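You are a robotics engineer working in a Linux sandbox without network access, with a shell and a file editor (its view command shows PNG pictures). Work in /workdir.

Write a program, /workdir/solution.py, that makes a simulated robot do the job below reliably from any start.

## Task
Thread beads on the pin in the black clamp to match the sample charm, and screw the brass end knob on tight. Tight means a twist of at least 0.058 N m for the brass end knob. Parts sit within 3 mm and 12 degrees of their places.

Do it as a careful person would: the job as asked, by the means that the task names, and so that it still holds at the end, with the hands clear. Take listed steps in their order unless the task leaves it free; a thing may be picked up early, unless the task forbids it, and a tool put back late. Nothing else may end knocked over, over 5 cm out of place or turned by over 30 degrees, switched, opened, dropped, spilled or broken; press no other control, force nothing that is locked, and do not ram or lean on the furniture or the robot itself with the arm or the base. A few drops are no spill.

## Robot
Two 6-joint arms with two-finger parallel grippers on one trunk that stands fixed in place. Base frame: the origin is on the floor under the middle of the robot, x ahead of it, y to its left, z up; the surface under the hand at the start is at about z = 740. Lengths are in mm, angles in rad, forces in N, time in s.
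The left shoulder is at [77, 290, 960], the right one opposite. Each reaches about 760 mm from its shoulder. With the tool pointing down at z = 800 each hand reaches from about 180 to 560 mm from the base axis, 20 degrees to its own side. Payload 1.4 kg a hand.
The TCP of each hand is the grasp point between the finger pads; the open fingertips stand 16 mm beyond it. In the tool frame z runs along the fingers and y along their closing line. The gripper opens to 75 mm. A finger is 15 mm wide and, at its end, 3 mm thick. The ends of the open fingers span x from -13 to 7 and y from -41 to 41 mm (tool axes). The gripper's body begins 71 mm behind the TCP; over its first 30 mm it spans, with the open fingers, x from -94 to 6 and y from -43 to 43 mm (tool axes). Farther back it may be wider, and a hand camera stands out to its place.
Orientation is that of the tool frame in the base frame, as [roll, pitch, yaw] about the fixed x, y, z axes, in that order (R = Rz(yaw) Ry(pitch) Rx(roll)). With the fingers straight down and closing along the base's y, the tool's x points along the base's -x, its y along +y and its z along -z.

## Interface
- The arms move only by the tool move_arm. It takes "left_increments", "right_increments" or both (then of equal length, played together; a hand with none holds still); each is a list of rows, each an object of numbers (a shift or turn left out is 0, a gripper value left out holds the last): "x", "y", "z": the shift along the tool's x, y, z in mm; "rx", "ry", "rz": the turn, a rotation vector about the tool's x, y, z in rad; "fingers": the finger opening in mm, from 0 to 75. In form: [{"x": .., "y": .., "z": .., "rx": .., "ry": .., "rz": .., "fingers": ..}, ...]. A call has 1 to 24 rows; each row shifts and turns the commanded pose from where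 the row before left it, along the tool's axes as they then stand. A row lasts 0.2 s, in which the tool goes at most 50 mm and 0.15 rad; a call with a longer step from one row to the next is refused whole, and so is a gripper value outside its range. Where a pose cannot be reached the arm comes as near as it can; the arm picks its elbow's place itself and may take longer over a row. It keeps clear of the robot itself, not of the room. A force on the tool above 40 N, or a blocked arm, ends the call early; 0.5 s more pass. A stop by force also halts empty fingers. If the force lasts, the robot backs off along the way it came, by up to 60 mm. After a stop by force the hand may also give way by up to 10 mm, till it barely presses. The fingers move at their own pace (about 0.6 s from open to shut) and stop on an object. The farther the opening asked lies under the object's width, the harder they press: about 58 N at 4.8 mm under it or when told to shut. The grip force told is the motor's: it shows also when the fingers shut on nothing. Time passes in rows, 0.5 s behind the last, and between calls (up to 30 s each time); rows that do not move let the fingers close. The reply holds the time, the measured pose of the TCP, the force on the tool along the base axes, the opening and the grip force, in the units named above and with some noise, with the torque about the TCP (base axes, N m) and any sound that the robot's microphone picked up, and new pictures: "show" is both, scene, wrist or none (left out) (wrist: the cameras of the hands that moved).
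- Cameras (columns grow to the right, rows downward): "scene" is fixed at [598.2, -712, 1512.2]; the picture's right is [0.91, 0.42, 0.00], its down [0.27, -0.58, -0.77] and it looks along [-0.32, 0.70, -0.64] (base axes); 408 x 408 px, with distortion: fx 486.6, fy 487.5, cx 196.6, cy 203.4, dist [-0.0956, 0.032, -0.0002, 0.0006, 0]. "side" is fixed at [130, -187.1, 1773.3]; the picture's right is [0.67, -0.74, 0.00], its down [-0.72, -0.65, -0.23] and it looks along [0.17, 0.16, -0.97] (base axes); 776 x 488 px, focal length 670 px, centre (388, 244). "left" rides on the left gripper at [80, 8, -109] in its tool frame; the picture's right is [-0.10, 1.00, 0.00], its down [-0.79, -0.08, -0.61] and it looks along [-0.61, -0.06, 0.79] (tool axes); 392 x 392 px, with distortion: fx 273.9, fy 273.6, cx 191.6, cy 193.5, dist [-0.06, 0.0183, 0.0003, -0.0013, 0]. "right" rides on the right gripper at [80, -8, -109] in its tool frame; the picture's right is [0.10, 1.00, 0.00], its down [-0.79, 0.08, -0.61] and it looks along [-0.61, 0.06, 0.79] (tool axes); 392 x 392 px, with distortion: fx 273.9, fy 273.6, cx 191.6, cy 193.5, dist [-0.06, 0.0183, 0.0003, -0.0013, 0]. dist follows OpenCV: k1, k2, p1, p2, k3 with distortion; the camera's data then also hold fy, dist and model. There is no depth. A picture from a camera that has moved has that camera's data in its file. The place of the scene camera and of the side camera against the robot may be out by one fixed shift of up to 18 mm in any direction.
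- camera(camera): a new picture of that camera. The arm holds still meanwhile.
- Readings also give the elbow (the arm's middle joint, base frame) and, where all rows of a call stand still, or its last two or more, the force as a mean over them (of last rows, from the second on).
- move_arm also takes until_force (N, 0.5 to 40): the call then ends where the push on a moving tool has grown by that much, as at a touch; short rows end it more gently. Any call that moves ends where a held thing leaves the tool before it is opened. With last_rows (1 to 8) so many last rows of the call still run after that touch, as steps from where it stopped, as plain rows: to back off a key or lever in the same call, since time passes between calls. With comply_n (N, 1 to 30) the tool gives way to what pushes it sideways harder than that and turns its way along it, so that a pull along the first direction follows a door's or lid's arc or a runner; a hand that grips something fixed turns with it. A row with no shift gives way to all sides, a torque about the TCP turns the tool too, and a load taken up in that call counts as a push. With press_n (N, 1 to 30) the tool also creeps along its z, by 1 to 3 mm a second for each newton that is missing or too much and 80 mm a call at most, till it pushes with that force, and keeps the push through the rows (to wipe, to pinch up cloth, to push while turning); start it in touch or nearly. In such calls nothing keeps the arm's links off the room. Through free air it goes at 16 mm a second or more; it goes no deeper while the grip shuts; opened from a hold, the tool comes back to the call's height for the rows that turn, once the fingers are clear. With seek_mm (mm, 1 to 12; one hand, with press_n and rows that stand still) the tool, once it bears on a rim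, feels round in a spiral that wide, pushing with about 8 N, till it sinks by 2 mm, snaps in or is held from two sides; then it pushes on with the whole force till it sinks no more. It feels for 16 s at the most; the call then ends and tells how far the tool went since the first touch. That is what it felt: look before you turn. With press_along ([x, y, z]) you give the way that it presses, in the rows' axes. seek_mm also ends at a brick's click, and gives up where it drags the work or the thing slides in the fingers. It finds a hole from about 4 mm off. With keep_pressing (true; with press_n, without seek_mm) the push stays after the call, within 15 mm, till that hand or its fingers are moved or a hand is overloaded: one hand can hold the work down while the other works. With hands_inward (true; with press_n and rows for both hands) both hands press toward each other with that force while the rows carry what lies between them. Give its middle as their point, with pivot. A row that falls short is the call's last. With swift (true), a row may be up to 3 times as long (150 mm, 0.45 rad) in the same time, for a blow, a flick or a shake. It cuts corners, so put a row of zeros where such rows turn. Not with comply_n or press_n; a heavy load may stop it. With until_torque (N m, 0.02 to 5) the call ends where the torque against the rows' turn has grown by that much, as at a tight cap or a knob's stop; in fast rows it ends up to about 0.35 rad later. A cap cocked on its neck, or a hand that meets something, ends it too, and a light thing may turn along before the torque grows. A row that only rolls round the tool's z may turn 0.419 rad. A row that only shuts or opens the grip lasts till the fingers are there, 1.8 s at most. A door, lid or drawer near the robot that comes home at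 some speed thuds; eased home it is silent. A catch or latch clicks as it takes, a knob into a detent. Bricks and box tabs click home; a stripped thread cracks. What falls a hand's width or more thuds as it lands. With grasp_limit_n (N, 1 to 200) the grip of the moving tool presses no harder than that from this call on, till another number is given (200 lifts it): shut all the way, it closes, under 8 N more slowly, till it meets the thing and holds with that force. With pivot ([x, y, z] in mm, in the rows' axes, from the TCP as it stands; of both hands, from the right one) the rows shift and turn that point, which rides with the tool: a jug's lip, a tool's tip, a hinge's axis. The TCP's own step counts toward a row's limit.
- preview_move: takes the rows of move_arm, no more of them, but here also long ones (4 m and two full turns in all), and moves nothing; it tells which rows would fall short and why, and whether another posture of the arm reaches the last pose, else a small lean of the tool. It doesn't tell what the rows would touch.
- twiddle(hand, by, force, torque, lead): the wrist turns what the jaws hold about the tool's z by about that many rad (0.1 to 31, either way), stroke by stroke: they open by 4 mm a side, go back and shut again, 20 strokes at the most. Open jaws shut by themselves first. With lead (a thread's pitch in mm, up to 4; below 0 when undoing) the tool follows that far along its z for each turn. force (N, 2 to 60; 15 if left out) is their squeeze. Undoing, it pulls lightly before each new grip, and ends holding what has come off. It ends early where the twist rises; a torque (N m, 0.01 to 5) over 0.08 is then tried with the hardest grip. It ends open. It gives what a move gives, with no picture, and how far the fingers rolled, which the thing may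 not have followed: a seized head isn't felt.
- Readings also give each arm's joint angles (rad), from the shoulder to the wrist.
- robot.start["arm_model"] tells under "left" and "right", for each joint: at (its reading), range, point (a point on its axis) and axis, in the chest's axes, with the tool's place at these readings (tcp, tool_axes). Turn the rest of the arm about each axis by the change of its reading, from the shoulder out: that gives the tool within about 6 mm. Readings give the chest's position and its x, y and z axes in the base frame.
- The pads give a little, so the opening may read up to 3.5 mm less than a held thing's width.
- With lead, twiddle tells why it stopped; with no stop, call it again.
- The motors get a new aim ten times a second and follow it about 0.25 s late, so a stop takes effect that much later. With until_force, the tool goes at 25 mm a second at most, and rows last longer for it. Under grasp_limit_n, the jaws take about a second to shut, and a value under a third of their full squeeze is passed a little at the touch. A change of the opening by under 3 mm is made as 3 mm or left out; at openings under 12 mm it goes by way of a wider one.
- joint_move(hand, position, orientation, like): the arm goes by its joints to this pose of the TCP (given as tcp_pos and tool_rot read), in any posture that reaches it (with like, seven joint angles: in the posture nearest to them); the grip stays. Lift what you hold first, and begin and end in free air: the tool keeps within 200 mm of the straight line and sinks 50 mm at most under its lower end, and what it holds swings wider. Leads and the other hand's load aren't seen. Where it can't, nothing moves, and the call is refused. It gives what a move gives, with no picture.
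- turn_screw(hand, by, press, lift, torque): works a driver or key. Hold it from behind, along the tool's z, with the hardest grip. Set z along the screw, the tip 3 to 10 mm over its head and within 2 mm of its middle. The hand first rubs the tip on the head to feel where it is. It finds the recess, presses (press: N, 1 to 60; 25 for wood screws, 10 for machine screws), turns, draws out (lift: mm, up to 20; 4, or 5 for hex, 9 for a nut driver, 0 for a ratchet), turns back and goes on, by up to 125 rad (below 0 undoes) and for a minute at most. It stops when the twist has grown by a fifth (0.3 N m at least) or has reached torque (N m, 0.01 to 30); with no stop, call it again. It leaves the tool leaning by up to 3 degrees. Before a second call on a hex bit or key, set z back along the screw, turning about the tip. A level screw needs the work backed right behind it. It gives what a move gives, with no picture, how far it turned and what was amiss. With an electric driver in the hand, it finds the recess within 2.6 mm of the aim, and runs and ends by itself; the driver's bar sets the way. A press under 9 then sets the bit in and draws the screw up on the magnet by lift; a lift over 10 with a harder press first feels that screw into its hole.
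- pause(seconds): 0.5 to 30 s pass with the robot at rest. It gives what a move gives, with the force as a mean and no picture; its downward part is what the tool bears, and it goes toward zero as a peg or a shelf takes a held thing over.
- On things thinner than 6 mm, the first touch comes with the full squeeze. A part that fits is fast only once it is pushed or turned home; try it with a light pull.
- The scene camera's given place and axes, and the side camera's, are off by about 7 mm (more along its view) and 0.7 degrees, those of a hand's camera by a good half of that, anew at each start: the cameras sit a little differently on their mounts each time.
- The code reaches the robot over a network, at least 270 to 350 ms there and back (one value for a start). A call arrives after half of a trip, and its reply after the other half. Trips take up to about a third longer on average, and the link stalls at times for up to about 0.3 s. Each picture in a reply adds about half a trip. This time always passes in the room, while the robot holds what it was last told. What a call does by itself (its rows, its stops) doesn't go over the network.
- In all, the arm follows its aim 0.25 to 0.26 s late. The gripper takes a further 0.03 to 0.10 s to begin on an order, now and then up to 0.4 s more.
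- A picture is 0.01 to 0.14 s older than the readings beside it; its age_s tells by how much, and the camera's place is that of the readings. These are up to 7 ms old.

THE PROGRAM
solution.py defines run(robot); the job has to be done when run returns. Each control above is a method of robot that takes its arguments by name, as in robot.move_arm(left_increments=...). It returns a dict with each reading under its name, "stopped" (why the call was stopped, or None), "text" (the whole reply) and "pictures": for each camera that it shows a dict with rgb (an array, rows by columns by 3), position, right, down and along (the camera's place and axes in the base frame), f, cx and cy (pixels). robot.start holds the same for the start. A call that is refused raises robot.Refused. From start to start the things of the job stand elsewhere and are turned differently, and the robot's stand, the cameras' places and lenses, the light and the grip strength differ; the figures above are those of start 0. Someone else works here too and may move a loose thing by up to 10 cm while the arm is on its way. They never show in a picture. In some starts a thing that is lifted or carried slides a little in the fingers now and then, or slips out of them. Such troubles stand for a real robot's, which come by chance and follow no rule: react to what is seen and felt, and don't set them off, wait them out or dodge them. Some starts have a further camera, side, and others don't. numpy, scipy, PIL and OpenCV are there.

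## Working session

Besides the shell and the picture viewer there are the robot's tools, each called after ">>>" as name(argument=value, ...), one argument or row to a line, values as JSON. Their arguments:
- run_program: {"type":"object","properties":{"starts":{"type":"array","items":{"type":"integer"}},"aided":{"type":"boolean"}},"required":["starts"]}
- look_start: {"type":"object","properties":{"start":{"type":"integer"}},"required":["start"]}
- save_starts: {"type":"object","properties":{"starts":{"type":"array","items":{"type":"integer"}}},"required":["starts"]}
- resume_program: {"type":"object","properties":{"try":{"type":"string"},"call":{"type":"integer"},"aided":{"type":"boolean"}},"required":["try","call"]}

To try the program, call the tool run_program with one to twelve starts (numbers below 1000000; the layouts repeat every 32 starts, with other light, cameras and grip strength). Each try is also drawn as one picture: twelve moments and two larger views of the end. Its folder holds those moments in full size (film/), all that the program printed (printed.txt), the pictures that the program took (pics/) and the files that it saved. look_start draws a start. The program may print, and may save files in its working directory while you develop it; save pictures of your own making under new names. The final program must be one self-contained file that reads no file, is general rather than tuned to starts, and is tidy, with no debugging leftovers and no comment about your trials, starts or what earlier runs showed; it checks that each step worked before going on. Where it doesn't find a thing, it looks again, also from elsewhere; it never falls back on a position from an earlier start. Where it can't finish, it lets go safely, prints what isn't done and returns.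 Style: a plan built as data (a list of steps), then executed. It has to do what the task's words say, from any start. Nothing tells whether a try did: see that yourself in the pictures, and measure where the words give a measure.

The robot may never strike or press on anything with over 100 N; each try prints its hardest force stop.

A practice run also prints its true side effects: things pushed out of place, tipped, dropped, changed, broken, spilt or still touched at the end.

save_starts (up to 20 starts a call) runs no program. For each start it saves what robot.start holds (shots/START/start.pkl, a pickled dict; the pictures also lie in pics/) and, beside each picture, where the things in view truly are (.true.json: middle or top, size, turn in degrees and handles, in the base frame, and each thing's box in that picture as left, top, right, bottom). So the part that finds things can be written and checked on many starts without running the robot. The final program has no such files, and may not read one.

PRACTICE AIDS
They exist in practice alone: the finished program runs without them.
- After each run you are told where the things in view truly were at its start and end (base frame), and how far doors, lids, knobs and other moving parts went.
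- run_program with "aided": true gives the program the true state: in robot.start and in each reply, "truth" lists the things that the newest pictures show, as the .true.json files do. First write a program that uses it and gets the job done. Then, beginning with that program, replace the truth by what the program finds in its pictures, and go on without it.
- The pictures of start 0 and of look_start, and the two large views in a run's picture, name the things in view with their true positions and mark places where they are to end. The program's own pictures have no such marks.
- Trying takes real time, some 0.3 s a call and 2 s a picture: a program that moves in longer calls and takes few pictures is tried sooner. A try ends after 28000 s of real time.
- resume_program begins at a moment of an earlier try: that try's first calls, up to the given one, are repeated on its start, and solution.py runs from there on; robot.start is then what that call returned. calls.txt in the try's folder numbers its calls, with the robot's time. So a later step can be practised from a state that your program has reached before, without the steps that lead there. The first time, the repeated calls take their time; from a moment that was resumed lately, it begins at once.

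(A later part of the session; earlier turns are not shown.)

```bash
cd /workdir; cat src/a_head.py src/b_geom.py src/c_arm.py
```

```text
"""Thread beads on the clamped pin to match the sample charm and screw the end knob on tight.

Lengths are in mm, angles in rad, forces in N. Poses are true poses in the base frame:
each arm's readings are corrected by errors that it learns from its own camera.
"""
import itertools
from collections.abc import Callable
from contextlib import suppress
from dataclasses import dataclass, field
from functools import cached_property, lru_cache

import cv2
import numpy as np
from scipy.ndimage import map_coordinates
from scipy.optimize import least_squares
from scipy.spatial import ConvexHull
from scipy.spatial.transform import Rotation

deg = np.radians
UP = np.array([0.0, 0.0, 1.0])


class Trouble(Exception):
    """A step could not be done, or its check failed."""


class Missing(Trouble):
    """A part is not where it was seen."""
# ---------------------------------------------------------------- the things of the job

TABLE = 740.0
BOARD = TABLE + 8           # top of a bead board
COLLAR = TABLE + 41.5       # where the first bead rests on the pin
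PIN_TIP = TABLE + 160
SAMPLE_TOP = TABLE + 171
HOLE = 2.25                 # radius of a bead's hole
WORK_AREA = np.array([[130.0, -420.0], [740.0, 420.0]])


def ball(radius, low, high):
    heights = radius * np.sin(np.linspace(np.arcsin(low / radius), np.arcsin(high / radius), 13))
    return np.column_stack([np.sqrt(radius ** 2 - heights ** 2), heights])


@dataclass(frozen=True, eq=False)
class Shape:
    name: str
    width: float
    below: float                # from the middle down to the foot
    above: float
    profile: np.ndarray = None  # radius and height of a turned shape; None for the cube

    def reach(self, cosines):
        """How far a turned shape reaches from its middle in directions with these cosines to its axis."""
        known = np.sin(deg(np.arange(-90, 91, 2)))
        return np.interp(cosines, known, (np.column_stack([np.sqrt(1 - known ** 2), known]) @ self.profile.T).max(1))

    @cached_property
    def corners(self):
        """Points whose hull is the upright shape."""
        if self.profile is None:
            signs = np.array(list(itertools.product((-1, 1), repeat=3)))
            return np.vstack([signs * (self.below - 1 + 0.9 * np.eye(3)[k]) for k in range(3)])
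        return np.array([(r * np.cos(a), r * np.sin(a), z)
                         for r, z in self.profile for a in deg(np.arange(0, 360, 12))])


ROUND = Shape("round", 21, 9.5, 9.5, ball(10.35, -9.5, 9.5))
CUBE = Shape("cube", 16, 8, 8)
BARREL = Shape("barrel", 15, 11, 11, np.array([(7.2 - 2.3 * z * z, 10.8 * z) for z in np.linspace(-1, 1, 7)]))
KNOB = Shape("knob", 17, 8.3, 8.5, np.array([(3.6, -8.35), (5.5, -7.4), (7, -5.9), (8.2, -4), (8.6, -2.1), (8.6, 2.2),
                                             (8.2, 4), (7, 5.8), (5.2, 7.3), (3, 8.25), (0, 8.45)]))
BEAD_SHAPES = (ROUND, CUBE, BARREL)


# ---------------------------------------------------------------- the arms' geometry

SIDES = {"left": 1.0, "right": -1.0}
LINKS = (((0, 0, 0), 2), ((20, 0, 0), 1), ((0, 0, 264), 1), ((245, 0, 60), 1),
         ((0, 0, -74), 0), ((0, 0, 0), 2))     # offset to each joint, and its axis
WRIST_TO_TCP = np.array([44.0, 0.0, 166.3])
FINGERS_DOWN = np.diag([-1.0, 1.0, -1.0])
LOWEST = np.array([-2.583, -1.536, -1.03, -3.107, -1.536, -2.059])
HIGHEST = np.array([2.583, 2.059, 1.483, -0.035, 1.536, 2.059])
BEAM_FRONT, BEAM_TOP = 160.0, 852.0             # the platform that carries the arms


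def unit(vectors):
    return vectors / np.linalg.norm(vectors, axis=-1, keepdims=True)


def wrap(angle, period=2 * np.pi):
    return (angle + period / 2) % period - period / 2


def turn(axis, angle):
    """Rotation matrices about the x, y or z axis (0, 1, 2)."""
    matrix = np.zeros(np.shape(angle) + (3, 3))
    i, j = (axis + 1) % 3, (axis + 2) % 3
    matrix[..., axis, axis] = 1
    matrix[..., i, i] = matrix[..., j, j] = np.cos(angle)
    matrix[..., j, i] = np.sin(angle)
    matrix[..., i, j] = -np.sin(angle)
    return matrix


def aim(yaw, pitch):
    """Tool axes with a level closing line, the fingers leaning by pitch toward yaw."""
    return turn(2, yaw) @ turn(1, -np.asarray(pitch)) @ FINGERS_DOWN


def shoulder(side):
    return np.array([60.0, 300.0 * side, 960.0])


def chain(side, joints):
    """The places of the first five joints and of the motor that juts from the wrist, and the TCP's place and axes."""
    place, axes, places = shoulder(side), np.eye(3), []
    for (offset, axis), angle in zip(LINKS, np.moveaxis(joints, -1, 0)):
        place = place + axes @ np.array(offset, float)
        places.append(place + (len(places) == 5) * 57 * axes[..., 0])
        axes = axes @ turn(axis, angle)
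    axes = axes @ FINGERS_DOWN
    return places, place + axes @ WRIST_TO_TCP, axes


def forward(side, joints):
    return chain(side, joints)[1:]


def inverse(side, place, axes):
    """Joint angles for TCP poses; NaN where a pose is too far."""
    wrist = place - axes @ WRIST_TO_TCP - shoulder(side)
    swing = np.arctan2(wrist[..., 1], wrist[..., 0])
    rest = turn(2, -swing) @ axes @ FINGERS_DOWN
    nod = np.arctan2(rest[..., 0, 2], rest[..., 2, 2])
    out = np.hypot(wrist[..., 0], wrist[..., 1]) - 20 + 74 * np.sin(nod)
    up = wrist[..., 2] + 74 * np.cos(nod)
    upper, lower = 264.0, np.hypot(245, 60)
    cosine = (out ** 2 + up ** 2 - upper ** 2 - lower ** 2) / (2 * upper * lower)
    bend = np.arccos(np.where(np.abs(cosine) <= 1, cosine, np.nan))
    lean = np.arctan2(out, up) - np.arctan2(lower * np.sin(bend), upper + lower * np.cos(bend))
    elbow = bend - np.arctan2(245, 60)
    return np.stack([swing, lean, elbow, nod - lean - elbow,
                     -np.arcsin(np.clip(rest[..., 1, 2], -1, 1)),
                     np.arctan2(rest[..., 1, 0], rest[..., 1, 1])], -1)


def sag(joints):
    """How much farther than their motors the arm's weight turns the links."""
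    lean, elbow, nod, tilt = np.moveaxis(joints[..., 1:5], -1, 0)
    out = 0.264 * np.sin(lean) + 0.252 * np.cos(lean + elbow - 0.24) - 0.37
    none = np.zeros_like(out)
    return deg(np.stack([none, 1.82 * out, none + 0.3, -0.86 * np.sin(lean + elbow + nod), -0.57 * np.sin(tilt), none], -1))


def joint_room(joints):
    """The least angle left to a joint's limit; below zero where out of reach."""
    return np.nan_to_num(np.minimum(joints - LOWEST, HIGHEST - joints).min(-1), nan=-1.0)


def box(xs, ys, zs):
    return np.array(list(itertools.product(xs, ys, zs)), float)


@lru_cache(None)
def hand_pieces(opening):
    """The hand as convex pieces, each given by its corners in tool axes; the fingers first."""
    tip = [(7, 3, 16), (-6, 3, 16), (7, 14, -30), (-55, 20, -30)]
    root = [(7, 14, -30), (-55, 20, -30), (7, 33, -60), (-96, 33, -50), (7, 33, -71), (-96, 33, -71)]
    fingers = [np.array([(x, side * (opening / 2 + y), z) for x, thick, z in piece for y in (0, thick)])
               for piece in (tip, root) for side in (-1, 1)]
    return fingers + [box((-94, 7), (-45, 45), (-101, -58)),       # rails
                      box((-78, -10), (-33, 33), (-195, -101)),    # motor and wrist
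                      box((-10, 102), (-22, 22), (-140, -102))]    # camera on its stick


# ---------------------------------------------------------------- moving an arm

FRICTION = deg([0.33, 1.05, 1.05, 0.8, 0.8, 0.75])   # by this much a moving joint trails its aim
JERK = deg([0.08, 0.2, 0.5, 0.2, 0.2, 0.2])          # scatter of a joint's smallest steps
PLAY = deg([0.14, 0.05, 0.04, 0.03, 0.15, 0.10])     # slack between motor and link
PUSH = deg(2.4)                                       # a shoulder this far behind its aim is bearing on something
WIDE = 75.0


class Arm:
    """One arm, driven in joint space, with its friction fed forward."""

    def __init__(self, robot, name):
        self.robot, self.name, self.side = robot, name, SIDES[name]
        self.errors = np.zeros(15)   # joint offsets, base shift, camera turn, camera shift
        self.table_tint = None
        self.opening = WIDE
        self.play = np.zeros(6)
        self.joints = self.command = self.read_joints(robot.start)
        self.reply = robot.start
        self.camera_place = np.array([80.0, 7.7 * self.side, -109.0])
        self.camera_axes = turn(2, deg(90 + 5.57 * self.side)) @ turn(0, deg(-37.68))

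    def read_joints(self, reply):
        axes = Rotation.from_euler("xyz", reply[f"{self.name}_tool_rot"]).as_matrix()
        return inverse(self.side, np.array(reply[f"{self.name}_tcp_pos"], float), axes)

    def reading(self, key):
        return self.reply[f"{self.name}_{key}"]

    def pose(self, joints=None):
        """The true TCP pose at these joint readings, or now."""
        joints = self.joints + self.play if joints is None else joints
        place, axes = forward(self.side, joints + sag(joints) + self.errors[:6])
        return place + self.errors[6:9], axes

    def point(self, held, joints=None):
        """Where a point given in tool axes truly is."""
        place, axes = self.pose(joints)
        return place + axes @ held

    def solve(self, point, axes, held=np.zeros(3)):
        """Joint readings that bring the tool point held to point."""
        joints = inverse(self.side, point - axes @ held - self.errors[6:9], axes) - self.errors[:6]
        return joints - sag(joints)

    def mount(self):
        """The camera's true place and axes in the tool frame."""
        twist = Rotation.from_rotvec(self.errors[9:12] - deg([0.4, 0, 0])).as_matrix()
        return self.camera_place + self.errors[12:], self.camera_axes @ twist

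    def camera(self, joints=None):
        place, axes = self.pose(joints)
        offset, twist = self.mount()
        return place + axes @ offset, axes @ twist

    def call(self, control, **arguments):
        try:
            return getattr(self.robot, control)(**arguments)
        except self.robot.Refused as refusal:
            raise Trouble(f"the {self.name} arm refused: {refusal}") from refusal

    def take(self, reply, via=None):
        """Note a reply's readings; via is a waypoint passed shortly before the end."""
        joints = self.read_joints(reply)
        for before, after in itertools.pairwise([self.joints, joints] if via is None else [self.joints, via, joints]):
            moved = np.sign(after - before) * np.maximum(np.abs(after - before) - deg(0.1), 0)
            self.play = np.clip(self.play - moved, -PLAY, PLAY)
        self.joints, self.reply = joints, reply

    def jump(self, joints):
        """Go by the robot's own joint move, which also tells us its aim anew."""
        place, axes = forward(self.side, joints)
        self.take(self.call("joint_move", hand=self.name, position=place.tolist(),
                            orientation=Rotation.from_matrix(axes).as_euler("xyz").tolist()))
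        self.command = np.array(joints)

    def halt(self):
        """Make the aim the pose that the arm has got to."""
        self.take(self.call("pause", seconds=0.5))
        self.jump(self.joints)

    def rows(self, waypoints, step):
        """The rows that lead the aim through joint waypoints, at most step mm each."""
        rows = []
        for goal in waypoints:
            goal = np.clip(goal, LOWEST + 0.005, HIGHEST - 0.005)
            places, axes = forward(self.side, np.linspace(self.command, goal, 9))
            far = np.linalg.norm(np.diff(places, axis=0), axis=1).max() / step
            turned = Rotation.from_matrix(axes[:-1].swapaxes(1, 2) @ axes[1:]).magnitude().max() / 0.13
            count = max(1, int(np.ceil(8 * max(far, turned))))
            places, axes = forward(self.side, np.linspace(self.command, goal, count + 1))
            for i in range(count):
                shift = (places[i + 1] - places[i]) @ axes[i]
                twist = Rotation.from_matrix(axes[i].T @ axes[i + 1]).as_rotvec()
                rows.append(dict(zip(("x", "y", "z", "rx", "ry", "rz"), [*shift.tolist(), *twist.tolist()])))
            self.command = goal
        return rows

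    def send(self, rows, via=None, **options):
        for first in range(0, len(rows), 24):
            reply = self.call("move_arm", **{f"{self.name}_increments": rows[first:first + 24]}, **options)
            if reply["stopped"] or first + 24 >= len(rows):
                self.take(reply, via)
            if reply["stopped"]:
                self.jump(self.joints)
                raise Trouble(f"the {self.name} arm was stopped: {reply['stopped']}")
        if np.abs(self.command - self.joints).max() > deg(7):
            self.jump(self.joints)
            raise Trouble(f"the {self.name} arm did not get where it was sent")

    def follow(self, path, step=35.0, bias=0.0, lead=FRICTION, **options):
        """Run along joint waypoints, each joint led by its friction while it moves."""
        path = np.vstack([self.joints, path])
        aims = []
        for start, goal in itertools.pairwise(path):
            ahead = lead * np.clip((goal - start) / deg(0.25), -1, 1) + bias
            aims.append(goal + ahead)
        rows = self.rows(aims, step) + [{}, {}]
        self.send(rows, via=path[-2] if len(path) > 3 else None, **options)

    def line(self, point, axes, held=np.zeros(3), step=20.0):
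        """Carry the tool point held to point along a straight line."""
        start = self.point(held)
        count = int(np.linalg.norm(point - start) / step) + 1
        now = self.pose()[1]
        twist = Rotation.from_matrix(now.T @ axes).as_rotvec()
        shares = np.linspace(0, 1, count + 1)[1:, None]
        path = self.solve(start + shares * (point - start),
                          now @ Rotation.from_rotvec(shares * twist).as_matrix(), held)
        if joint_room(path).min() < 0:
            raise Trouble(f"the {self.name} arm cannot reach there")
        self.follow(path, step * 1.5)

    def slopes(self, held):
        """How the tool point held moves with each joint: 3 by 6, mm per rad."""
        return (self.point(held, self.joints + 1e-4 * np.eye(6)) - self.point(held, self.joints)).T / 1e-4

    def settle(self, point, held=np.zeros(3), within=(1.0, 1.0, 1.0), tries=8):
        """Creep up to point by as few joints as will do, for a joint that sticks does not stray.

        within is the error allowed along x, y and z, or a matrix that maps an error to its share of what is allowed.
        """
        scale = np.diag(1 / np.array(within)) if np.ndim(within) == 1 else within
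        last = np.zeros(6)
        for _ in range(tries):
            miss = scale @ (point - self.point(held))
            if np.linalg.norm(miss) < 1:
                return True
            step = fewest_joints(scale @ self.slopes(held), miss)
            way = np.sign(step)
            strain = np.where(way * last > 0, way * (self.command - self.joints), 0)
            goal = self.joints + step + way * np.clip(strain, 0.9 * FRICTION, 2.2 * FRICTION)
            self.send(self.rows(np.linspace(self.command, goal, 3)[1:], 20) + [{}, {}])
            last = way
        return np.linalg.norm(scale @ (point - self.point(held))) < 1

    def sink(self, depth, held):
        """Lower the tool point held by the shoulder alone, which leaves the other joints stuck where they are.

        It pushes with a few newtons at most; returns whether it got all the way.
        """
        goal, lead = self.point(held)[2] - depth, FRICTION[1]
        for _ in range(5):
            joints = self.joints.copy()
            joints[1] += min((goal - self.point(held)[2]) / self.slopes(held)[2, 1] + lead, PUSH + deg(0.3))
            self.send(self.rows([joints], 5) + [{}, {}])
            lead = (self.command - self.joints)[1]
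            if self.point(held)[2] < goal + 1.2:
                return True
            if lead > PUSH:
                break
        return False

    def sinking_way(self, held):
        """How the tool point held shifts for each mm that it sinks."""
        way = self.slopes(held)[:, 1]
        return -way / way[2]

    def relax(self):
        """Take the strain off the joints without moving."""
        self.send(self.rows([self.joints], 30) + [{}])

    def fingers(self, opening, force=None):
        """Open or shut the grip; returns the opening that it gets to."""
        options = {} if force is None else {"grasp_limit_n": force}
        self.send(self.rows([self.joints], 30) + [{"fingers": opening}], **options)
        self.opening = opening or self.reading("width")
        return self.reading("width")

    def look(self):
        return View(self, self.robot.camera(camera=self.name)["pictures"][self.name])


def fewest_joints(slopes, miss):
    """The joint step that best makes up miss, given each moving joint's jerk."""
    best, least = None, np.inf
    for count in (1, 2, 3):
        for chosen in map(list, itertools.combinations(range(6), count)):
            part = slopes[:, chosen]
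            angles = np.linalg.solve(part.T @ part + np.eye(count) / deg(2.5) ** 2, part.T @ miss)
            cost = (np.sum((miss - part @ angles) ** 2) + np.sum((part * JERK[chosen]) ** 2) * 0.5
                    + np.sum((angles / deg(2.5)) ** 2))
            if cost < least:
                best, least = np.zeros(6), cost
                best[chosen] = angles
    return best
```

```bash
cd /workdir; cat src/d_view.py
```

```text
# ---------------------------------------------------------------- pictures

COLOURS = ("red", "teal", "blue", "gold", "cream")


def through_lens(lens, local):
    """Pixels of points given in a camera's axes."""
    depth = np.maximum(local[..., 2], 1.0)
    x, y = np.clip(local[..., 0] / depth, -2, 2), np.clip(local[..., 1] / depth, -2, 2)
    k1, k2, p1, p2, k3 = lens.get("dist", np.zeros(5))
    r = x * x + y * y
    gain = 1 + r * (k1 + r * (k2 + r * k3))
    return np.stack([lens["cx"] + lens["f"] * (x * gain + 2 * p1 * x * y + p2 * (r + 2 * x * x)),
                     lens["cy"] + lens.get("fy", lens["f"]) * (y * gain + p1 * (r + 2 * y * y) + 2 * p2 * x * y)], -1)


def sample(image, pixels, outside=None):
    """An image's values at pixels, between grid points too."""
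    if image.ndim == 3:
        return np.stack([sample(image[..., k], pixels, outside) for k in range(image.shape[2])], -1)
    edge = {"mode": "nearest"} if outside is None else {"cval": outside}
    return map_coordinates(image, [pixels[..., 1], pixels[..., 0]], order=1, output=np.float32, **edge)


def fill_hull(image, pixels, value):
    hull = cv2.convexHull(np.round(pixels * 8).astype(np.int32))
    cv2.fillConvexPoly(image, hull, value, shift=3)


def disc(radius):
    return cv2.getStructuringElement(cv2.MORPH_ELLIPSE, (2 * radius + 1, 2 * radius + 1))


def grown(mask, radius):
    return cv2.dilate(mask.astype(np.uint8), disc(radius)) > 0


def narrow(mask, width):
    """The bits of a mask that do not belong to a patch as wide as this."""
    return mask & ~grown(cv2.morphologyEx(mask.astype(np.uint8), cv2.MORPH_OPEN, np.ones((width, width), np.uint8)), 6)


@dataclass(eq=False)
class Blob:
    """A patch of one colour that may be a part."""
    view: "View"
    colour: str
    pixel: np.ndarray
    hull: np.ndarray
    on_board: bool
    yellowness: float

    @property
    def height(self):
        return (BOARD if self.on_board else TABLE) + 9

    @cached_property
    def bearing(self):
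        return self.view.bearings(self.pixel[None])[0]

    def place(self):
        return self.view.on_level(self.pixel[None], self.height)[0]

    def size(self):
        """The diameter, in mm, of a disc that looks as large."""
        far = np.linalg.norm(self.place() - self.view.camera()[0])
        return 2 * np.sqrt(cv2.contourArea(self.hull) / np.pi * self.bearing[2] ** 3) * far / self.view.lens["f"]


class View:
    """A hand camera's picture. Colours are log ratios to the table's, which shade does not change."""

    def __init__(self, arm, picture):
        self.arm, self.lens, self.opening = arm, picture, arm.opening
        self.rgb = np.asarray(picture["rgb"], np.float32)
        given = np.column_stack([picture[k] for k in ("right", "down", "along")])
        axes = Rotation.from_matrix(given).as_matrix() @ arm.camera_axes.T
        self.joints = inverse(arm.side, picture["position"] - axes @ arm.camera_place, axes) + arm.play

    def camera(self):
        return self.arm.camera(self.joints)

    def project(self, points):
        place, axes = self.camera()
        return through_lens(self.lens, (points - place) @ axes)

    def bearings(self, pixels):
        """Unit directions of pixels, in the camera's axes."""
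        lens = self.lens
        matrix = np.array([[lens["f"], 0, lens["cx"]], [0, lens.get("fy", lens["f"]), lens["cy"]], [0, 0, 1]])
        flat = cv2.undistortPoints(np.asarray(pixels, float).reshape(-1, 1, 2), matrix,
                                   np.array(lens.get("dist", np.zeros(5)), float))[:, 0]
        return unit(np.column_stack([flat, np.ones(len(flat))]))

    def rays(self, pixels):
        return self.bearings(pixels) @ self.camera()[1].T

    def on_level(self, pixels, height):
        """Where pixels' rays meet a level plane."""
        place, rays = self.camera()[0], self.rays(pixels)
        return place + rays * ((height - place[2]) / np.minimum(rays[:, 2], -0.02))[:, None]

    def hand_mask(self, margin, other=None):
        """Pixels that the camera's own hand covers, or nearly; or the other arm's, as it stands now."""
        mask = np.zeros(self.rgb.shape[:2], np.uint8)
        place, axes = other.pose() if other else self.arm.pose(self.joints)
        for piece in hand_pieces(round((other or self).opening))[:5]:
            between = piece[:, None] + np.linspace(0, 1, 4)[:, None, None, None] * (piece - piece[:, None])
            fill_hull(mask, self.project(place + between.reshape(-1, 3) @ axes.T), 1)
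        return grown(mask, margin)

    @cached_property
    def free(self):
        return ~self.hand_mask(4)

    @cached_property
    def open(self):
        return ~self.hand_mask(1)

    @cached_property
    def slopes(self):
        """Slopes along columns and rows of the brightness and of two colour differences, over the brightness."""
        smooth = cv2.GaussianBlur(self.rgb, (0, 0), 0.7)
        planes = smooth @ np.array([[0.33, 1.5, 0], [0.34, -1.5, -1.5], [0.33, 0, 1.5]], np.float32)
        bright = cv2.GaussianBlur(planes[..., 0], (0, 0), 5)[..., None] + 25
        return np.dstack(np.gradient(planes, axis=(1, 0))) / bright

    @cached_property
    def light(self):
        return cv2.GaussianBlur(self.rgb, (0, 0), 0.7).max(2)

    @cached_property
    def raw_tint(self):
        logs = np.log(cv2.GaussianBlur(self.rgb, (0, 0), 0.9) + 4)
        return logs[..., ::2] - logs[..., 1:2]

    @cached_property
    def tint(self):
        """How much redder, and how much bluer, than the table each pixel is."""
        red, blue = np.moveaxis(self.raw_tint - self.arm.table_tint, -1, 0)
        lost_green = np.where(self.rgb[..., 1] > 246, blue.clip(0), 0)      # green is the first to burn out
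        return red - lost_green, blue - lost_green

    @cached_property
    def tones(self):
        """How much each pixel looks like each bead colour; cream and the table in deep shade differ only by degrees."""
        red, blue = self.tint
        cream = np.interp(red, (0.02, 0.14, 0.23, 0.3), (0, 1, 1, 0)) * (np.abs(blue) < 0.2)
        return {**self.masks, "cream": np.maximum(cream, self.white_specks)}

    @cached_property
    def white_specks(self):
        return narrow(self.rgb[..., :2].min(2) > 249, 45)

    @cached_property
    def masks(self):
        """Which pixels have which colour."""
        red, blue = self.tint
        table = (red > -0.12) & (red < 0.05) & (np.abs(blue) < 0.16) & (self.light > 35) & self.free
        bright = np.median(self.light[table]) if table.any() else 150.0
        lit = self.light > 0.14 * bright
        masks = {"red": (red > 0.58) & (blue > -0.3),
                 "teal": (red < -0.2) & (blue < 0.3),
                 "blue": (blue > 0.3) & (red < 0.1) & (blue > 0.3 + red),
                 "gold": (blue < -0.2) & (blue < -0.08 - 1.25 * red),
                 "cream": (red > 0.055) & (red < 0.22) & (blue > -0.14) & (blue < 0.13) & (self.light > 0.3 * bright),
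                 "board": (red > 0.22) & (red < 0.58) & (blue < 0.05) & (blue > -0.08 - 1.25 * red)}
        masks = {name: mask & lit for name, mask in masks.items()}
        masks["cream"] |= self.white_specks
        masks["gold"] |= narrow(masks["board"], 17) & grown(masks["gold"], 2)
        return {**masks, "table": table, "black": (self.light < 0.42 * bright) & (red > -0.02) & (red < 0.2) & (blue > 0)}

    @cached_property
    def blobs(self):
        """The bead-sized patches of colour that lie whole on the table or a board."""
        found = []
        for colour in COLOURS:
            mask = self.masks[colour].astype(np.uint8)
            if colour in ("gold", "cream"):
                mask = cv2.morphologyEx(cv2.morphologyEx(mask, cv2.MORPH_CLOSE, disc(2)), cv2.MORPH_OPEN, disc(2))
            for contour in cv2.findContours(mask, cv2.RETR_EXTERNAL, cv2.CHAIN_APPROX_SIMPLE)[0]:
                blob = self.blob(colour, cv2.convexHull(contour)) if 20 < cv2.contourArea(contour) < 4000 else None
                if blob and 9 < blob.size() < 30 and in_work_area(blob.place()):
                    found.append(blob)
        return found

    def blob(self, colour, hull):
        moments = cv2.moments(hull)
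        inside = cv2.fillConvexPoly(np.zeros(self.light.shape, np.uint8), hull, 1)
        near = grown(inside, 3)
        ring = grown(inside, 6) & ~near & self.free
        length, width = sorted(cv2.minAreaRect(hull)[1], reverse=True)
        cut = near[[0, -1]].any() or near[:, [0, -1]].any() or not self.open[inside > 0].all()
        if cut or length > 2.1 * width + 2 or ring.sum() < 10:
            return None
        table, board = self.masks["table"][ring].mean(), self.masks["board"][ring].mean()
        if table + board < 0.62:
            return None
        yellowness = self.arm.table_tint[1] - np.percentile(self.raw_tint[inside > 0, 1], 25)
        return Blob(self, colour, np.array([moments["m10"], moments["m01"]]) / moments["m00"], hull,
                    board > 0.55 * table, yellowness)


def in_work_area(points):
    return ((points[..., :2] > WORK_AREA[0]) & (points[..., :2] < WORK_AREA[1])).all(-1)


def table_tint(views):
    """The table's colour to this camera: the commonest in the middle of the work area."""
    grid = box(np.arange(280, 600, 8), np.arange(-220, 220, 8), [TABLE])
    tints = []
    for view in views:
        pixels = view.project(grid)
        seen = sample(view.free & (view.light > 50) & (view.light < 250), pixels, 0) > 0.9
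        tints.append(sample(view.raw_tint, pixels[seen]))
    tints = np.vstack(tints)
    alike = np.abs(tints[:, 0] - np.percentile(tints[:, 0], 15)) < 0.045
    return np.median(tints[alike], axis=0)


# ---------------------------------------------------------------- learning the arms' errors

TIP_MARKS = np.array([[5.6, -39.0, 12.6], [5.6, 39.0, 12.6]])   # the open fingertips' ends, as seen
ERROR_SPREAD = np.r_[deg([0.5, 0.6, 0.6, 2.5, 1.5, 2.0]), [12, 8, 8], deg([0.6] * 3), [4, 4, 4]]


def fingertips(views):
    """Pixels of the two open fingertips, from pictures in which only the fingers stand still."""
    arm = views[0].arm
    brightest = np.sort([view.rgb[..., 1] for view in views], axis=0)[-2]
    tips = []
    for column, row in through_lens(views[0].lens, (TIP_MARKS - arm.camera_place) @ arm.camera_axes).astype(int):
        patch = brightest[row - 24:row + 30, column - 30:column + 30]
        dark, light = np.percentile(patch, 3), np.percentile(patch, 65)
        cover = np.clip((light - patch) / (light - dark) * 1.6 - 0.3, 0, 1)
        _, labels = cv2.connectedComponents((cover > 0.5).astype(np.uint8))
        cover *= cv2.dilate((labels == np.bincount(labels[-1], cover[-1] > 0.5).argmax()).astype(np.uint8), disc(2))
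        above = np.cumsum(cover.sum(1))
        cover *= np.clip((60 - above) / np.maximum(cover.sum(1), 1e-3) + 1, 0, 1)[:, None]
        rows, columns = np.indices(cover.shape)
        tips.append([column - 30 + np.average(columns, weights=cover), row - 24 + np.average(rows, weights=cover)])
    return np.array(tips)


def calibrate(arms, views, wanted, widths=(40, 30, 20, 14, 10, 7, 5)):
    """Choose the arms' errors so that all pictures agree on where the parts and the fingertips are."""
    own = {arm: [view for view in views if view.arm is arm] for arm in arms}
    blobs = {arm: [blob for view in own[arm] for blob in view.blobs if wanted(blob)] for arm in arms}
    tips = {arm: fingertips([view for view in own[arm] if view.opening == WIDE]) for arm in arms}
    every = [blob for arm in arms for blob in blobs[arm]]
    pairs = np.array([(i, j) for (i, a), (j, b) in itertools.combinations(enumerate(every), 2)
                      if a.colour == b.colour and a.view is not b.view]).reshape(-1, 2)
    if len(pairs) < 20:
        raise Trouble("too few beads are in sight")
    joints = {arm: np.array([blob.view.joints for blob in blobs[arm]]).reshape(-1, 6) for arm in arms}
    bearings = {arm: np.array([blob.bearing for blob in blobs[arm]]).reshape(-1, 3) for arm in arms}
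    heights = np.array([blob.height for blob in every])
    middle = {arm: inverse(arm.side, np.array([380, 150 * arm.side, 850]), aim(0, 0)) for arm in arms}

    def places(errors):
        starts, rays = [], []
        for arm, part in zip(arms, errors.reshape(len(arms), -1)):
            arm.errors = part
            place, axes = arm.camera(joints[arm])
            starts.append(place)
            rays.append(np.einsum("nij,nj->ni", axes, bearings[arm]))
        starts, rays = np.vstack(starts), np.vstack(rays)
        far = (heights - starts[:, 2]) / rays[:, 2]
        return (starts + far[:, None] * rays)[:, :2], far / -rays[:, 2] / 450

    def misfit(errors, chosen, weights):
        spots = places(errors)[0]
        terms = [((spots[chosen[:, 0]] - spots[chosen[:, 1]]) * weights[:, None]).ravel()]
        for arm in arms:
            place, axes = arm.mount()
            terms += [arm.errors / ERROR_SPREAD,
                      (arm.pose(middle[arm])[0] - forward(arm.side, middle[arm])[0]) / 5,
                      (through_lens(own[arm][0].lens, (TIP_MARKS - place) @ axes) - tips[arm]).ravel() / 0.4]
        return np.concatenate(terms)

    errors = np.concatenate([arm.errors for arm in arms])
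    for width in widths:
        spots, blur = places(errors)
        apart = np.linalg.norm(spots[pairs[:, 0]] - spots[pairs[:, 1]], axis=1)
        scatter = np.hypot(blur[pairs[:, 0]], blur[pairs[:, 1]])
        kept = apart < 3 * width
        weights = 1 / (1 + (apart / width) ** 2) / np.hypot(scatter, width / 4) / 2
        errors = least_squares(misfit, errors, args=(pairs[kept], weights[kept]), max_nfev=2,
                               x_scale=np.tile(ERROR_SPREAD, len(arms))).x
    places(errors)
```

```bash
cd /workdir; cat src/e_world.py
```

```text
# ---------------------------------------------------------------- where things are

BOARD_HALF = np.array([52.0, 76.0])
PEGS = box((-24, 24), (-48, 0, 48), [0])[:, :2]
CLAMP = ((box((-18, 18), np.linspace(-24, 24, 7), [6]), 6), (box((-9, 0, 9), (-24, 24), [6]), 6),     # balls that fill it
         (box((-7, 7), (-14, 0, 14), [24]), 12), (box([0], (-41, 41), [1]), 5))
LEEWAY = 20.0                           # room round a travelling arm
SIGHT_LINE = turn(1, deg(-23)) @ UP     # in tool axes, from the camera past the fingertips


@dataclass(eq=False)
class Part:
    """A loose bead or the knob."""
    colour: str
    middle: np.ndarray
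    size: float = 0.0            # as it looks from afar
    yellowness: float = 0.0
    shape: Shape = None          # known once it has been seen from close by
    axes: np.ndarray = None      # the third runs along the hole

    @property
    def is_upright(self):
        return self.axes[2, 2] > 0.999


def upright(spots, heights):
    """Points at each of the heights over each spot."""
    spots = np.asarray(spots, float)[..., None, :2]
    return np.concatenate(np.broadcast_arrays(spots[..., :1], spots[..., 1:], np.reshape(heights, (-1, 1))), -1)


def votes(views, images, points):
    """The mean, over the views that see them, of what the images show at each row of points."""
    total, count = 0.0, 0.0
    for view, image in zip(views, images):
        pixels = view.project(points)
        seen = sample(view.free, pixels, 0)
        total = total + (sample(image, pixels, 0) * seen).sum(-1)
        count = count + seen.sum(-1)
    return total / (count + points.shape[-2])


def best_column(views, signs, around=None):
    """The spot that the views agree on best, and how well. A sign is an image per view and the heights at which it shows."""
    spot = WORK_AREA.mean(0) if around is None else around
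    spans = [(np.ptp(WORK_AREA, axis=0) / 2, 5.0)] if around is None else []
    for span, step in spans + [((8, 8), 1.0)]:
        spots = spot + box(np.arange(-span[0], span[0], step), np.arange(-span[1], span[1], step), [0])[:, :2]
        score = 1.0
        for images, heights in signs:
            blurred = [cv2.GaussianBlur(image.astype(np.float32), (0, 0), 1 + 0.3 * step) for image in images]
            score = score * votes(views, blurred, upright(spots, heights))
        spot = spots[score.argmax()]
    return spot, score.max()


def thin_lines(view):
    """Where a picture shows a thin line that is darker than both its sides."""
    logs = np.log(cv2.GaussianBlur(view.rgb[..., 2], (0, 0), 0.7) + 10)
    return np.clip(cv2.morphologyEx(logs, cv2.MORPH_BLACKHAT, disc(4)) / 0.5, 0, 1)


def bead_colours(view):
    """Where a picture shows bead colours in patches as wide as a bead."""
    mask = narrow(np.any([view.masks[colour] for colour in COLOURS], axis=0), 31).astype(np.uint8)
    return cv2.morphologyEx(cv2.morphologyEx(mask, cv2.MORPH_CLOSE, disc(2)), cv2.MORPH_OPEN, disc(3))


@lru_cache(None)
def hand_faces(opening):
    return [np.unique(ConvexHull(piece).equations.round(4), axis=0) for piece in hand_pieces(opening)]


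@lru_cache(None)
def hand_points(opening):
    """Points that fill the hand, in tool axes."""
    grid = box(np.arange(-110, 111, 22), np.arange(-55, 56, 22), np.arange(-183, 20, 22))
    outside = np.min([(grid @ faces[:, :3].T + faces[:, 3]).max(1) for faces in hand_faces(opening)], axis=0)
    return np.vstack([grid[(outside < 6) & (outside > -20)], *hand_pieces(opening)[:2]])


class World:
    """What stands on the table, and how far an arm keeps from it."""

    def __init__(self, arms):
        self.arms = arms
        self.pin = self.sample = None
        self.stack_top = COLLAR
        self.boards, self.parts = [], []
        self.bare_spots = np.zeros((0, 2))

    def other(self, arm):
        return self.arms[arm is self.arms[0]]

    def find_fixtures(self, views):
        black = [cv2.dilate((view.masks["black"] & view.free).astype(np.uint8), disc(4)) for view in views]
        self.pin, pin_score = best_column(views, [([thin_lines(view) for view in views], np.linspace(COLLAR + 15, PIN_TIP - 8, 5)),
                                                  (black, [TABLE + 18])], self.pin)
        self.sample, sample_score = best_column(views, [([bead_colours(view) for view in views],
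                                                         np.linspace(COLLAR, PIN_TIP - 20, 5))], self.sample)
        if pin_score < 0.12:
            raise Trouble("the pin in its clamp is not in sight")
        if sample_score < 0.3:
            raise Trouble("the sample charm is not in sight")

    def find_boards(self, views):
        step = 2.0
        xs, ys = (np.arange(*span, step) for span in WORK_AREA.T)
        cells = box(xs, ys, [BOARD])[:, None]
        wood = votes(views, [view.masks["board"] for view in views], cells)
        table = votes(views, [view.masks["table"] for view in views], cells)
        mask = ((wood > 0.15) & (wood > table)).reshape(len(xs), len(ys)).astype(np.uint8)
        mask = cv2.morphologyEx(cv2.morphologyEx(mask, cv2.MORPH_CLOSE, disc(3)), cv2.MORPH_OPEN, disc(3))
        self.boards = []
        for contour in cv2.findContours(mask, cv2.RETR_EXTERNAL, cv2.CHAIN_APPROX_SIMPLE)[0]:
            corners = cv2.boxPoints(cv2.minAreaRect(contour))[:, ::-1] * step + WORK_AREA[0]
            short, long = sorted(np.diff(corners[:3], axis=0), key=np.linalg.norm)
            if np.abs(np.linalg.norm([short, long], axis=1) - 2 * BOARD_HALF).max() < 25:
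                self.boards.append((corners.mean(0), unit(np.array([short, long]))))

    def find_bare_spots(self, views):
        """Places in the middle of the table that have nothing round them."""
        spots = box(np.arange(270, 571, 30), np.arange(-270, 271, 30), [TABLE])
        rings = spots[:, None] + np.vstack([radius * turn(2, deg(np.arange(0, 360, 30)))[:, :, 0] for radius in (12, 36)])
        bare = votes(views, [view.masks["table"] for view in views], rings) > 0.5
        self.bare_spots = spots[bare & (self.floor(rings, 5) == TABLE).all(1), :2]

    def free_spots(self, without):
        """The bare spots with the most room round them, now that parts may have come or gone."""
        things = [(self.pin, 60), (self.sample, 50)] + [(part.middle[:2], 10) for part in self.parts if part is not without]
        room = np.min([np.linalg.norm(self.bare_spots - place, axis=1) - radius for place, radius in things], axis=0)
        return self.bare_spots[room > min(45, 0.8 * room.max(initial=0))]

    def floor(self, points, margin=0.0):
        """The height of the table or the board under points; above everything while nothing is known."""
        height = np.full(points.shape[:-1], TABLE if self.pin is not None else SAMPLE_TOP + 25)
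        for middle, axes in self.boards:
            height[(np.abs((points[..., :2] - middle) @ axes.T) < BOARD_HALF + margin).all(-1)] = BOARD
        return height

    def is_loose(self, blob):
        """Whether a blob is neither a bit of the clamp nor of a charm."""
        place, camera = blob.place(), blob.view.camera()[0]
        if (np.abs(place[:2] - self.pin) < (26, 56)).all() or np.linalg.norm(place[:2] - self.sample) < 36:
            return False
        columns = np.vstack([upright(self.sample, np.arange(TABLE + 15, SAMPLE_TOP, 6)),
                             upright(self.pin, np.arange(COLLAR, self.stack_top, 6))])
        return np.linalg.norm(np.cross(columns - camera, unit(place - camera)), axis=1).min() > 17

    def find_parts(self, views):
        """Gather the blobs that several views agree on, and note those that are not known yet."""
        blobs = [blob for view in views for blob in view.blobs if self.is_loose(blob)]
        places = np.array([blob.place() for blob in blobs]).reshape(-1, 3)
        colours = np.array([blob.colour for blob in blobs])
        apart = np.linalg.norm(places[:, None, :2] - places[:, :2], axis=-1)
        alike, left = (apart < 10) & (colours[:, None] == colours), np.ones(len(blobs), bool)
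        while (alike & left)[left].sum(1).max(initial=0) >= 2:
            first = ((alike & left).sum(1) * left).argmax()
            group = np.flatnonzero(alike[first] & left)
            new = Part(colours[first], np.median(places[group], axis=0), np.median([blobs[i].size() for i in group]),
                       np.median([blobs[i].yellowness for i in group]))
            if not any(part.colour == new.colour and np.linalg.norm(part.middle - new.middle) < 14 for part in self.parts):
                self.parts.append(new)
            left &= ~(apart[first] < np.where(colours == colours[first], 24, 14))

    def obstacles(self, arm, without):
        """Balls (x, y, z, radius) that cover the things, with the room that each needs."""
        groups = [(box([BEAM_FRONT - 12], np.arange(-400, 401, 20), [BEAM_TOP - 12]), 20)]
        if self.pin is not None:
            groups += [(np.r_[self.pin, TABLE] + places, radius) for places, radius in CLAMP]
            groups += [(upright(self.sample, np.linspace(TABLE + 20, SAMPLE_TOP - 9, 12)), 16),
                       (upright(self.sample + 22 * turn(2, deg(np.arange(0, 360, 45)))[:, :2, 0], [TABLE + 10]), 20)]
            if "pin" not in without:
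                groups += [(upright(self.pin, np.arange(self.stack_top - 8, COLLAR - 8, -12)), 15),
                           (upright(self.pin, np.arange(PIN_TIP - 1, self.stack_top, -8)), 7)]
        groups += [(part.middle, 12) for part in self.parts if part not in without]
        groups += [(upright(middle + PEGS @ axes, [BOARD + 3]), 6) for middle, axes in self.boards]
        other = self.other(arm)
        place, axes = other.pose()
        links = chain(other.side, other.joints)[0]
        groups += [(np.linspace(*links[2:4], 5), 74), (links[5], 55),
                   (place + hand_points(round(other.opening)) @ axes.T - 10 * UP, 22)]
        return np.vstack([np.pad(np.reshape(points, (-1, 3)), ((0, 0), (0, 1)), constant_values=radius)
                          for points, radius in groups])

    def clearance(self, arm, joints, opening=None, without=(), graze=False):
        """The room to spare round the arm at each row of joint readings; below zero it is too near something.

        With graze, fingertips that just clear the ground count as clear.
        """
        opening = round(arm.opening if opening is None else opening)
        balls = self.obstacles(arm, without)
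        links, tcp, axes = chain(arm.side, joints + sag(joints) + arm.errors[:6])
        tcp = tcp + arm.errors[6:9]
        local = (balls[:, :3] - tcp[:, None]) @ axes
        room = [((local @ faces[:, :3].T + faces[:, 3]).max(-1) - balls[:, 3]).min(-1) for faces in hand_faces(opening)]
        for point, radius in [*((point, 50) for point in np.linspace(*links[2:4], 5)[1:]), (links[5], 40)]:
            apart = np.linalg.norm(balls[:, :3] - (point + arm.errors[6:9])[:, None], axis=-1)
            room.append((apart - balls[:, 3]).min(-1) - radius)
        corners = np.vstack(hand_pieces(opening))
        points = tcp[:, None] + corners @ axes.swapaxes(1, 2)
        ground = np.maximum((points[..., 0] < BEAM_FRONT + 5) * (BEAM_TOP + 5), self.floor(points, 4))
        over = points[..., 2] - ground - np.where(corners[:, 2] > 0, 0, 4)
        room.append(np.where(graze & (corners[:, 2] > 0) & (over > 0.5), np.inf, over).min(-1))
        return np.min(room, axis=0)

    def route(self, arm, goal, without=()):
        """Joint waypoints from where the arm is to goal that keep clear of everything."""
        pair = np.array([arm.joints, goal])
        ends, slack = arm.pose(pair)[0], np.minimum(self.clearance(arm, pair, without=without), 7) - 2
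        random = np.random.default_rng(0)

        def is_clear(start, end, growth):
            """Whether the joints can go straight; the room asked grows with the distance from the route's ends."""
            far = np.linalg.norm(np.diff(forward(arm.side, np.linspace(start, end, 5))[0], axis=0), axis=1).sum()
            path = np.linspace(start, end, int(far / 10 + np.abs(end - start).max() / 0.08) + 2)
            away = np.linalg.norm(arm.pose(path)[0][:, None] - ends, axis=-1)
            needed = np.minimum((slack + growth * away).min(1), LEEWAY)
            return all((self.clearance(arm, path[some], without=without) >= needed[some]).all()
                       for some in (slice(0, None, 5), slice(None)))

        def exits(joints, growth, count):
            place, axes = arm.pose(joints)
            ways = np.array([UP, UP, -axes[:, 2], -axes[:, 2] * (1, 1, 0)])[np.arange(count) % 4]
            shifts = unit(random.normal(size=(count, 3)) * random.uniform(0.05, 0.9, (count, 1)) + ways)
            tips = np.outer(random.normal(0.1, 0.2, count), np.cross(place - shoulder(arm.side), UP) / 450)
            vias = arm.solve(place + shifts * random.uniform(20, 230, (count, 1)), Rotation.from_rotvec(tips).as_matrix() @ axes)
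            vias = vias[joint_room(vias) > 0.05]
            vias = vias[self.clearance(arm, vias, without=without) > LEEWAY] if len(vias) else vias
            return [joints] + [via for via in vias if is_clear(joints, via, growth)]

        if is_clear(*pair, 0.2):
            return pair[1:]
        for growth, count in ((0.2, 70), (0.07, 250)):
            paths = [np.array([pair[0], out, back, pair[1]])
                     for out, back in itertools.product(*(exits(joints, growth, count) for joints in pair))]
            paths.sort(key=lambda path: np.linalg.norm(np.diff(path, axis=0) * (4, 4, 3, 2, 2, 1), axis=1).sum())
            for path in paths[:60] + paths[60::max(1, len(paths) // 150)]:
                if is_clear(path[1], path[2], growth):
                    return np.array([b for a, b in itertools.pairwise(path) if np.any(a != b)])
        raise Trouble(f"the {arm.name} arm has no clear way")

    def in_sight(self, arm, joints, target):
        """For rows of joint readings: whether nothing stands between the camera and target."""
        balls = self.obstacles(arm, ())
        balls = balls[np.linalg.norm(balls[:, :3] - target, axis=1) > balls[:, 3] + 14] + (0, 0, 0, 4)
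        line = target + np.linspace(0.06, 1, 20)[:, None, None] * (arm.camera(joints)[0] - target)
        return (np.linalg.norm(line[..., None, :] - balls[:, :3], axis=-1) > balls[:, 3]).all((0, 2))

    def viewpoint(self, arm, target, yaw, pitch, distance, aside=0.0, latitude=deg(75)):
        """Joint readings for a look at target, as near to the wish as reach and room allow, and how far from it they are.

        aside rolls the hand out of the level; latitude is how far the yaw may differ.
        """
        changes = box(np.linspace(-latitude, latitude, 13), deg(np.arange(-30, 61, 6)), np.arange(0, 260, 20))
        cost = np.linalg.norm(changes / (latitude / 3, deg(15), 50), axis=1)
        yaws, pitches, distances = (changes + (yaw, pitch, distance)).T
        axes = aim(yaws, pitches) @ turn(0, aside)
        held = arm.mount()[0] * (1, 0, 1) + np.outer(distances, SIGHT_LINE)
        options = arm.solve(target - np.einsum("nij,nj->ni", axes, held), axes)
        if self.sample is not None and target[2] > COLLAR and np.linalg.norm(target[:2] - self.sample) > 30:
            behind = (self.sample - target[:2]) @ turn(2, yaws)[:, :2, :2]
            cost = cost + 2 * ((behind[:, 0] > 0) & (np.abs(behind[:, 1]) < 40))
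        order = np.argsort(cost)
        order = order[joint_room(options[order]) > deg(3)]
        for first in range(0, len(order), 100):
            some = order[first:first + 100]
            good = (self.clearance(arm, options[some]) > LEEWAY - 2) & self.in_sight(arm, options[some], target)
            if good.any():
                return options[some[good][0]], cost[some[good][0]]
        return None, np.inf


def heading(arm, point):
    """The yaw of the line from the arm's shoulder to point."""
    return np.arctan2(point[1] - shoulder(arm.side)[1], point[0] - shoulder(arm.side)[0])
```

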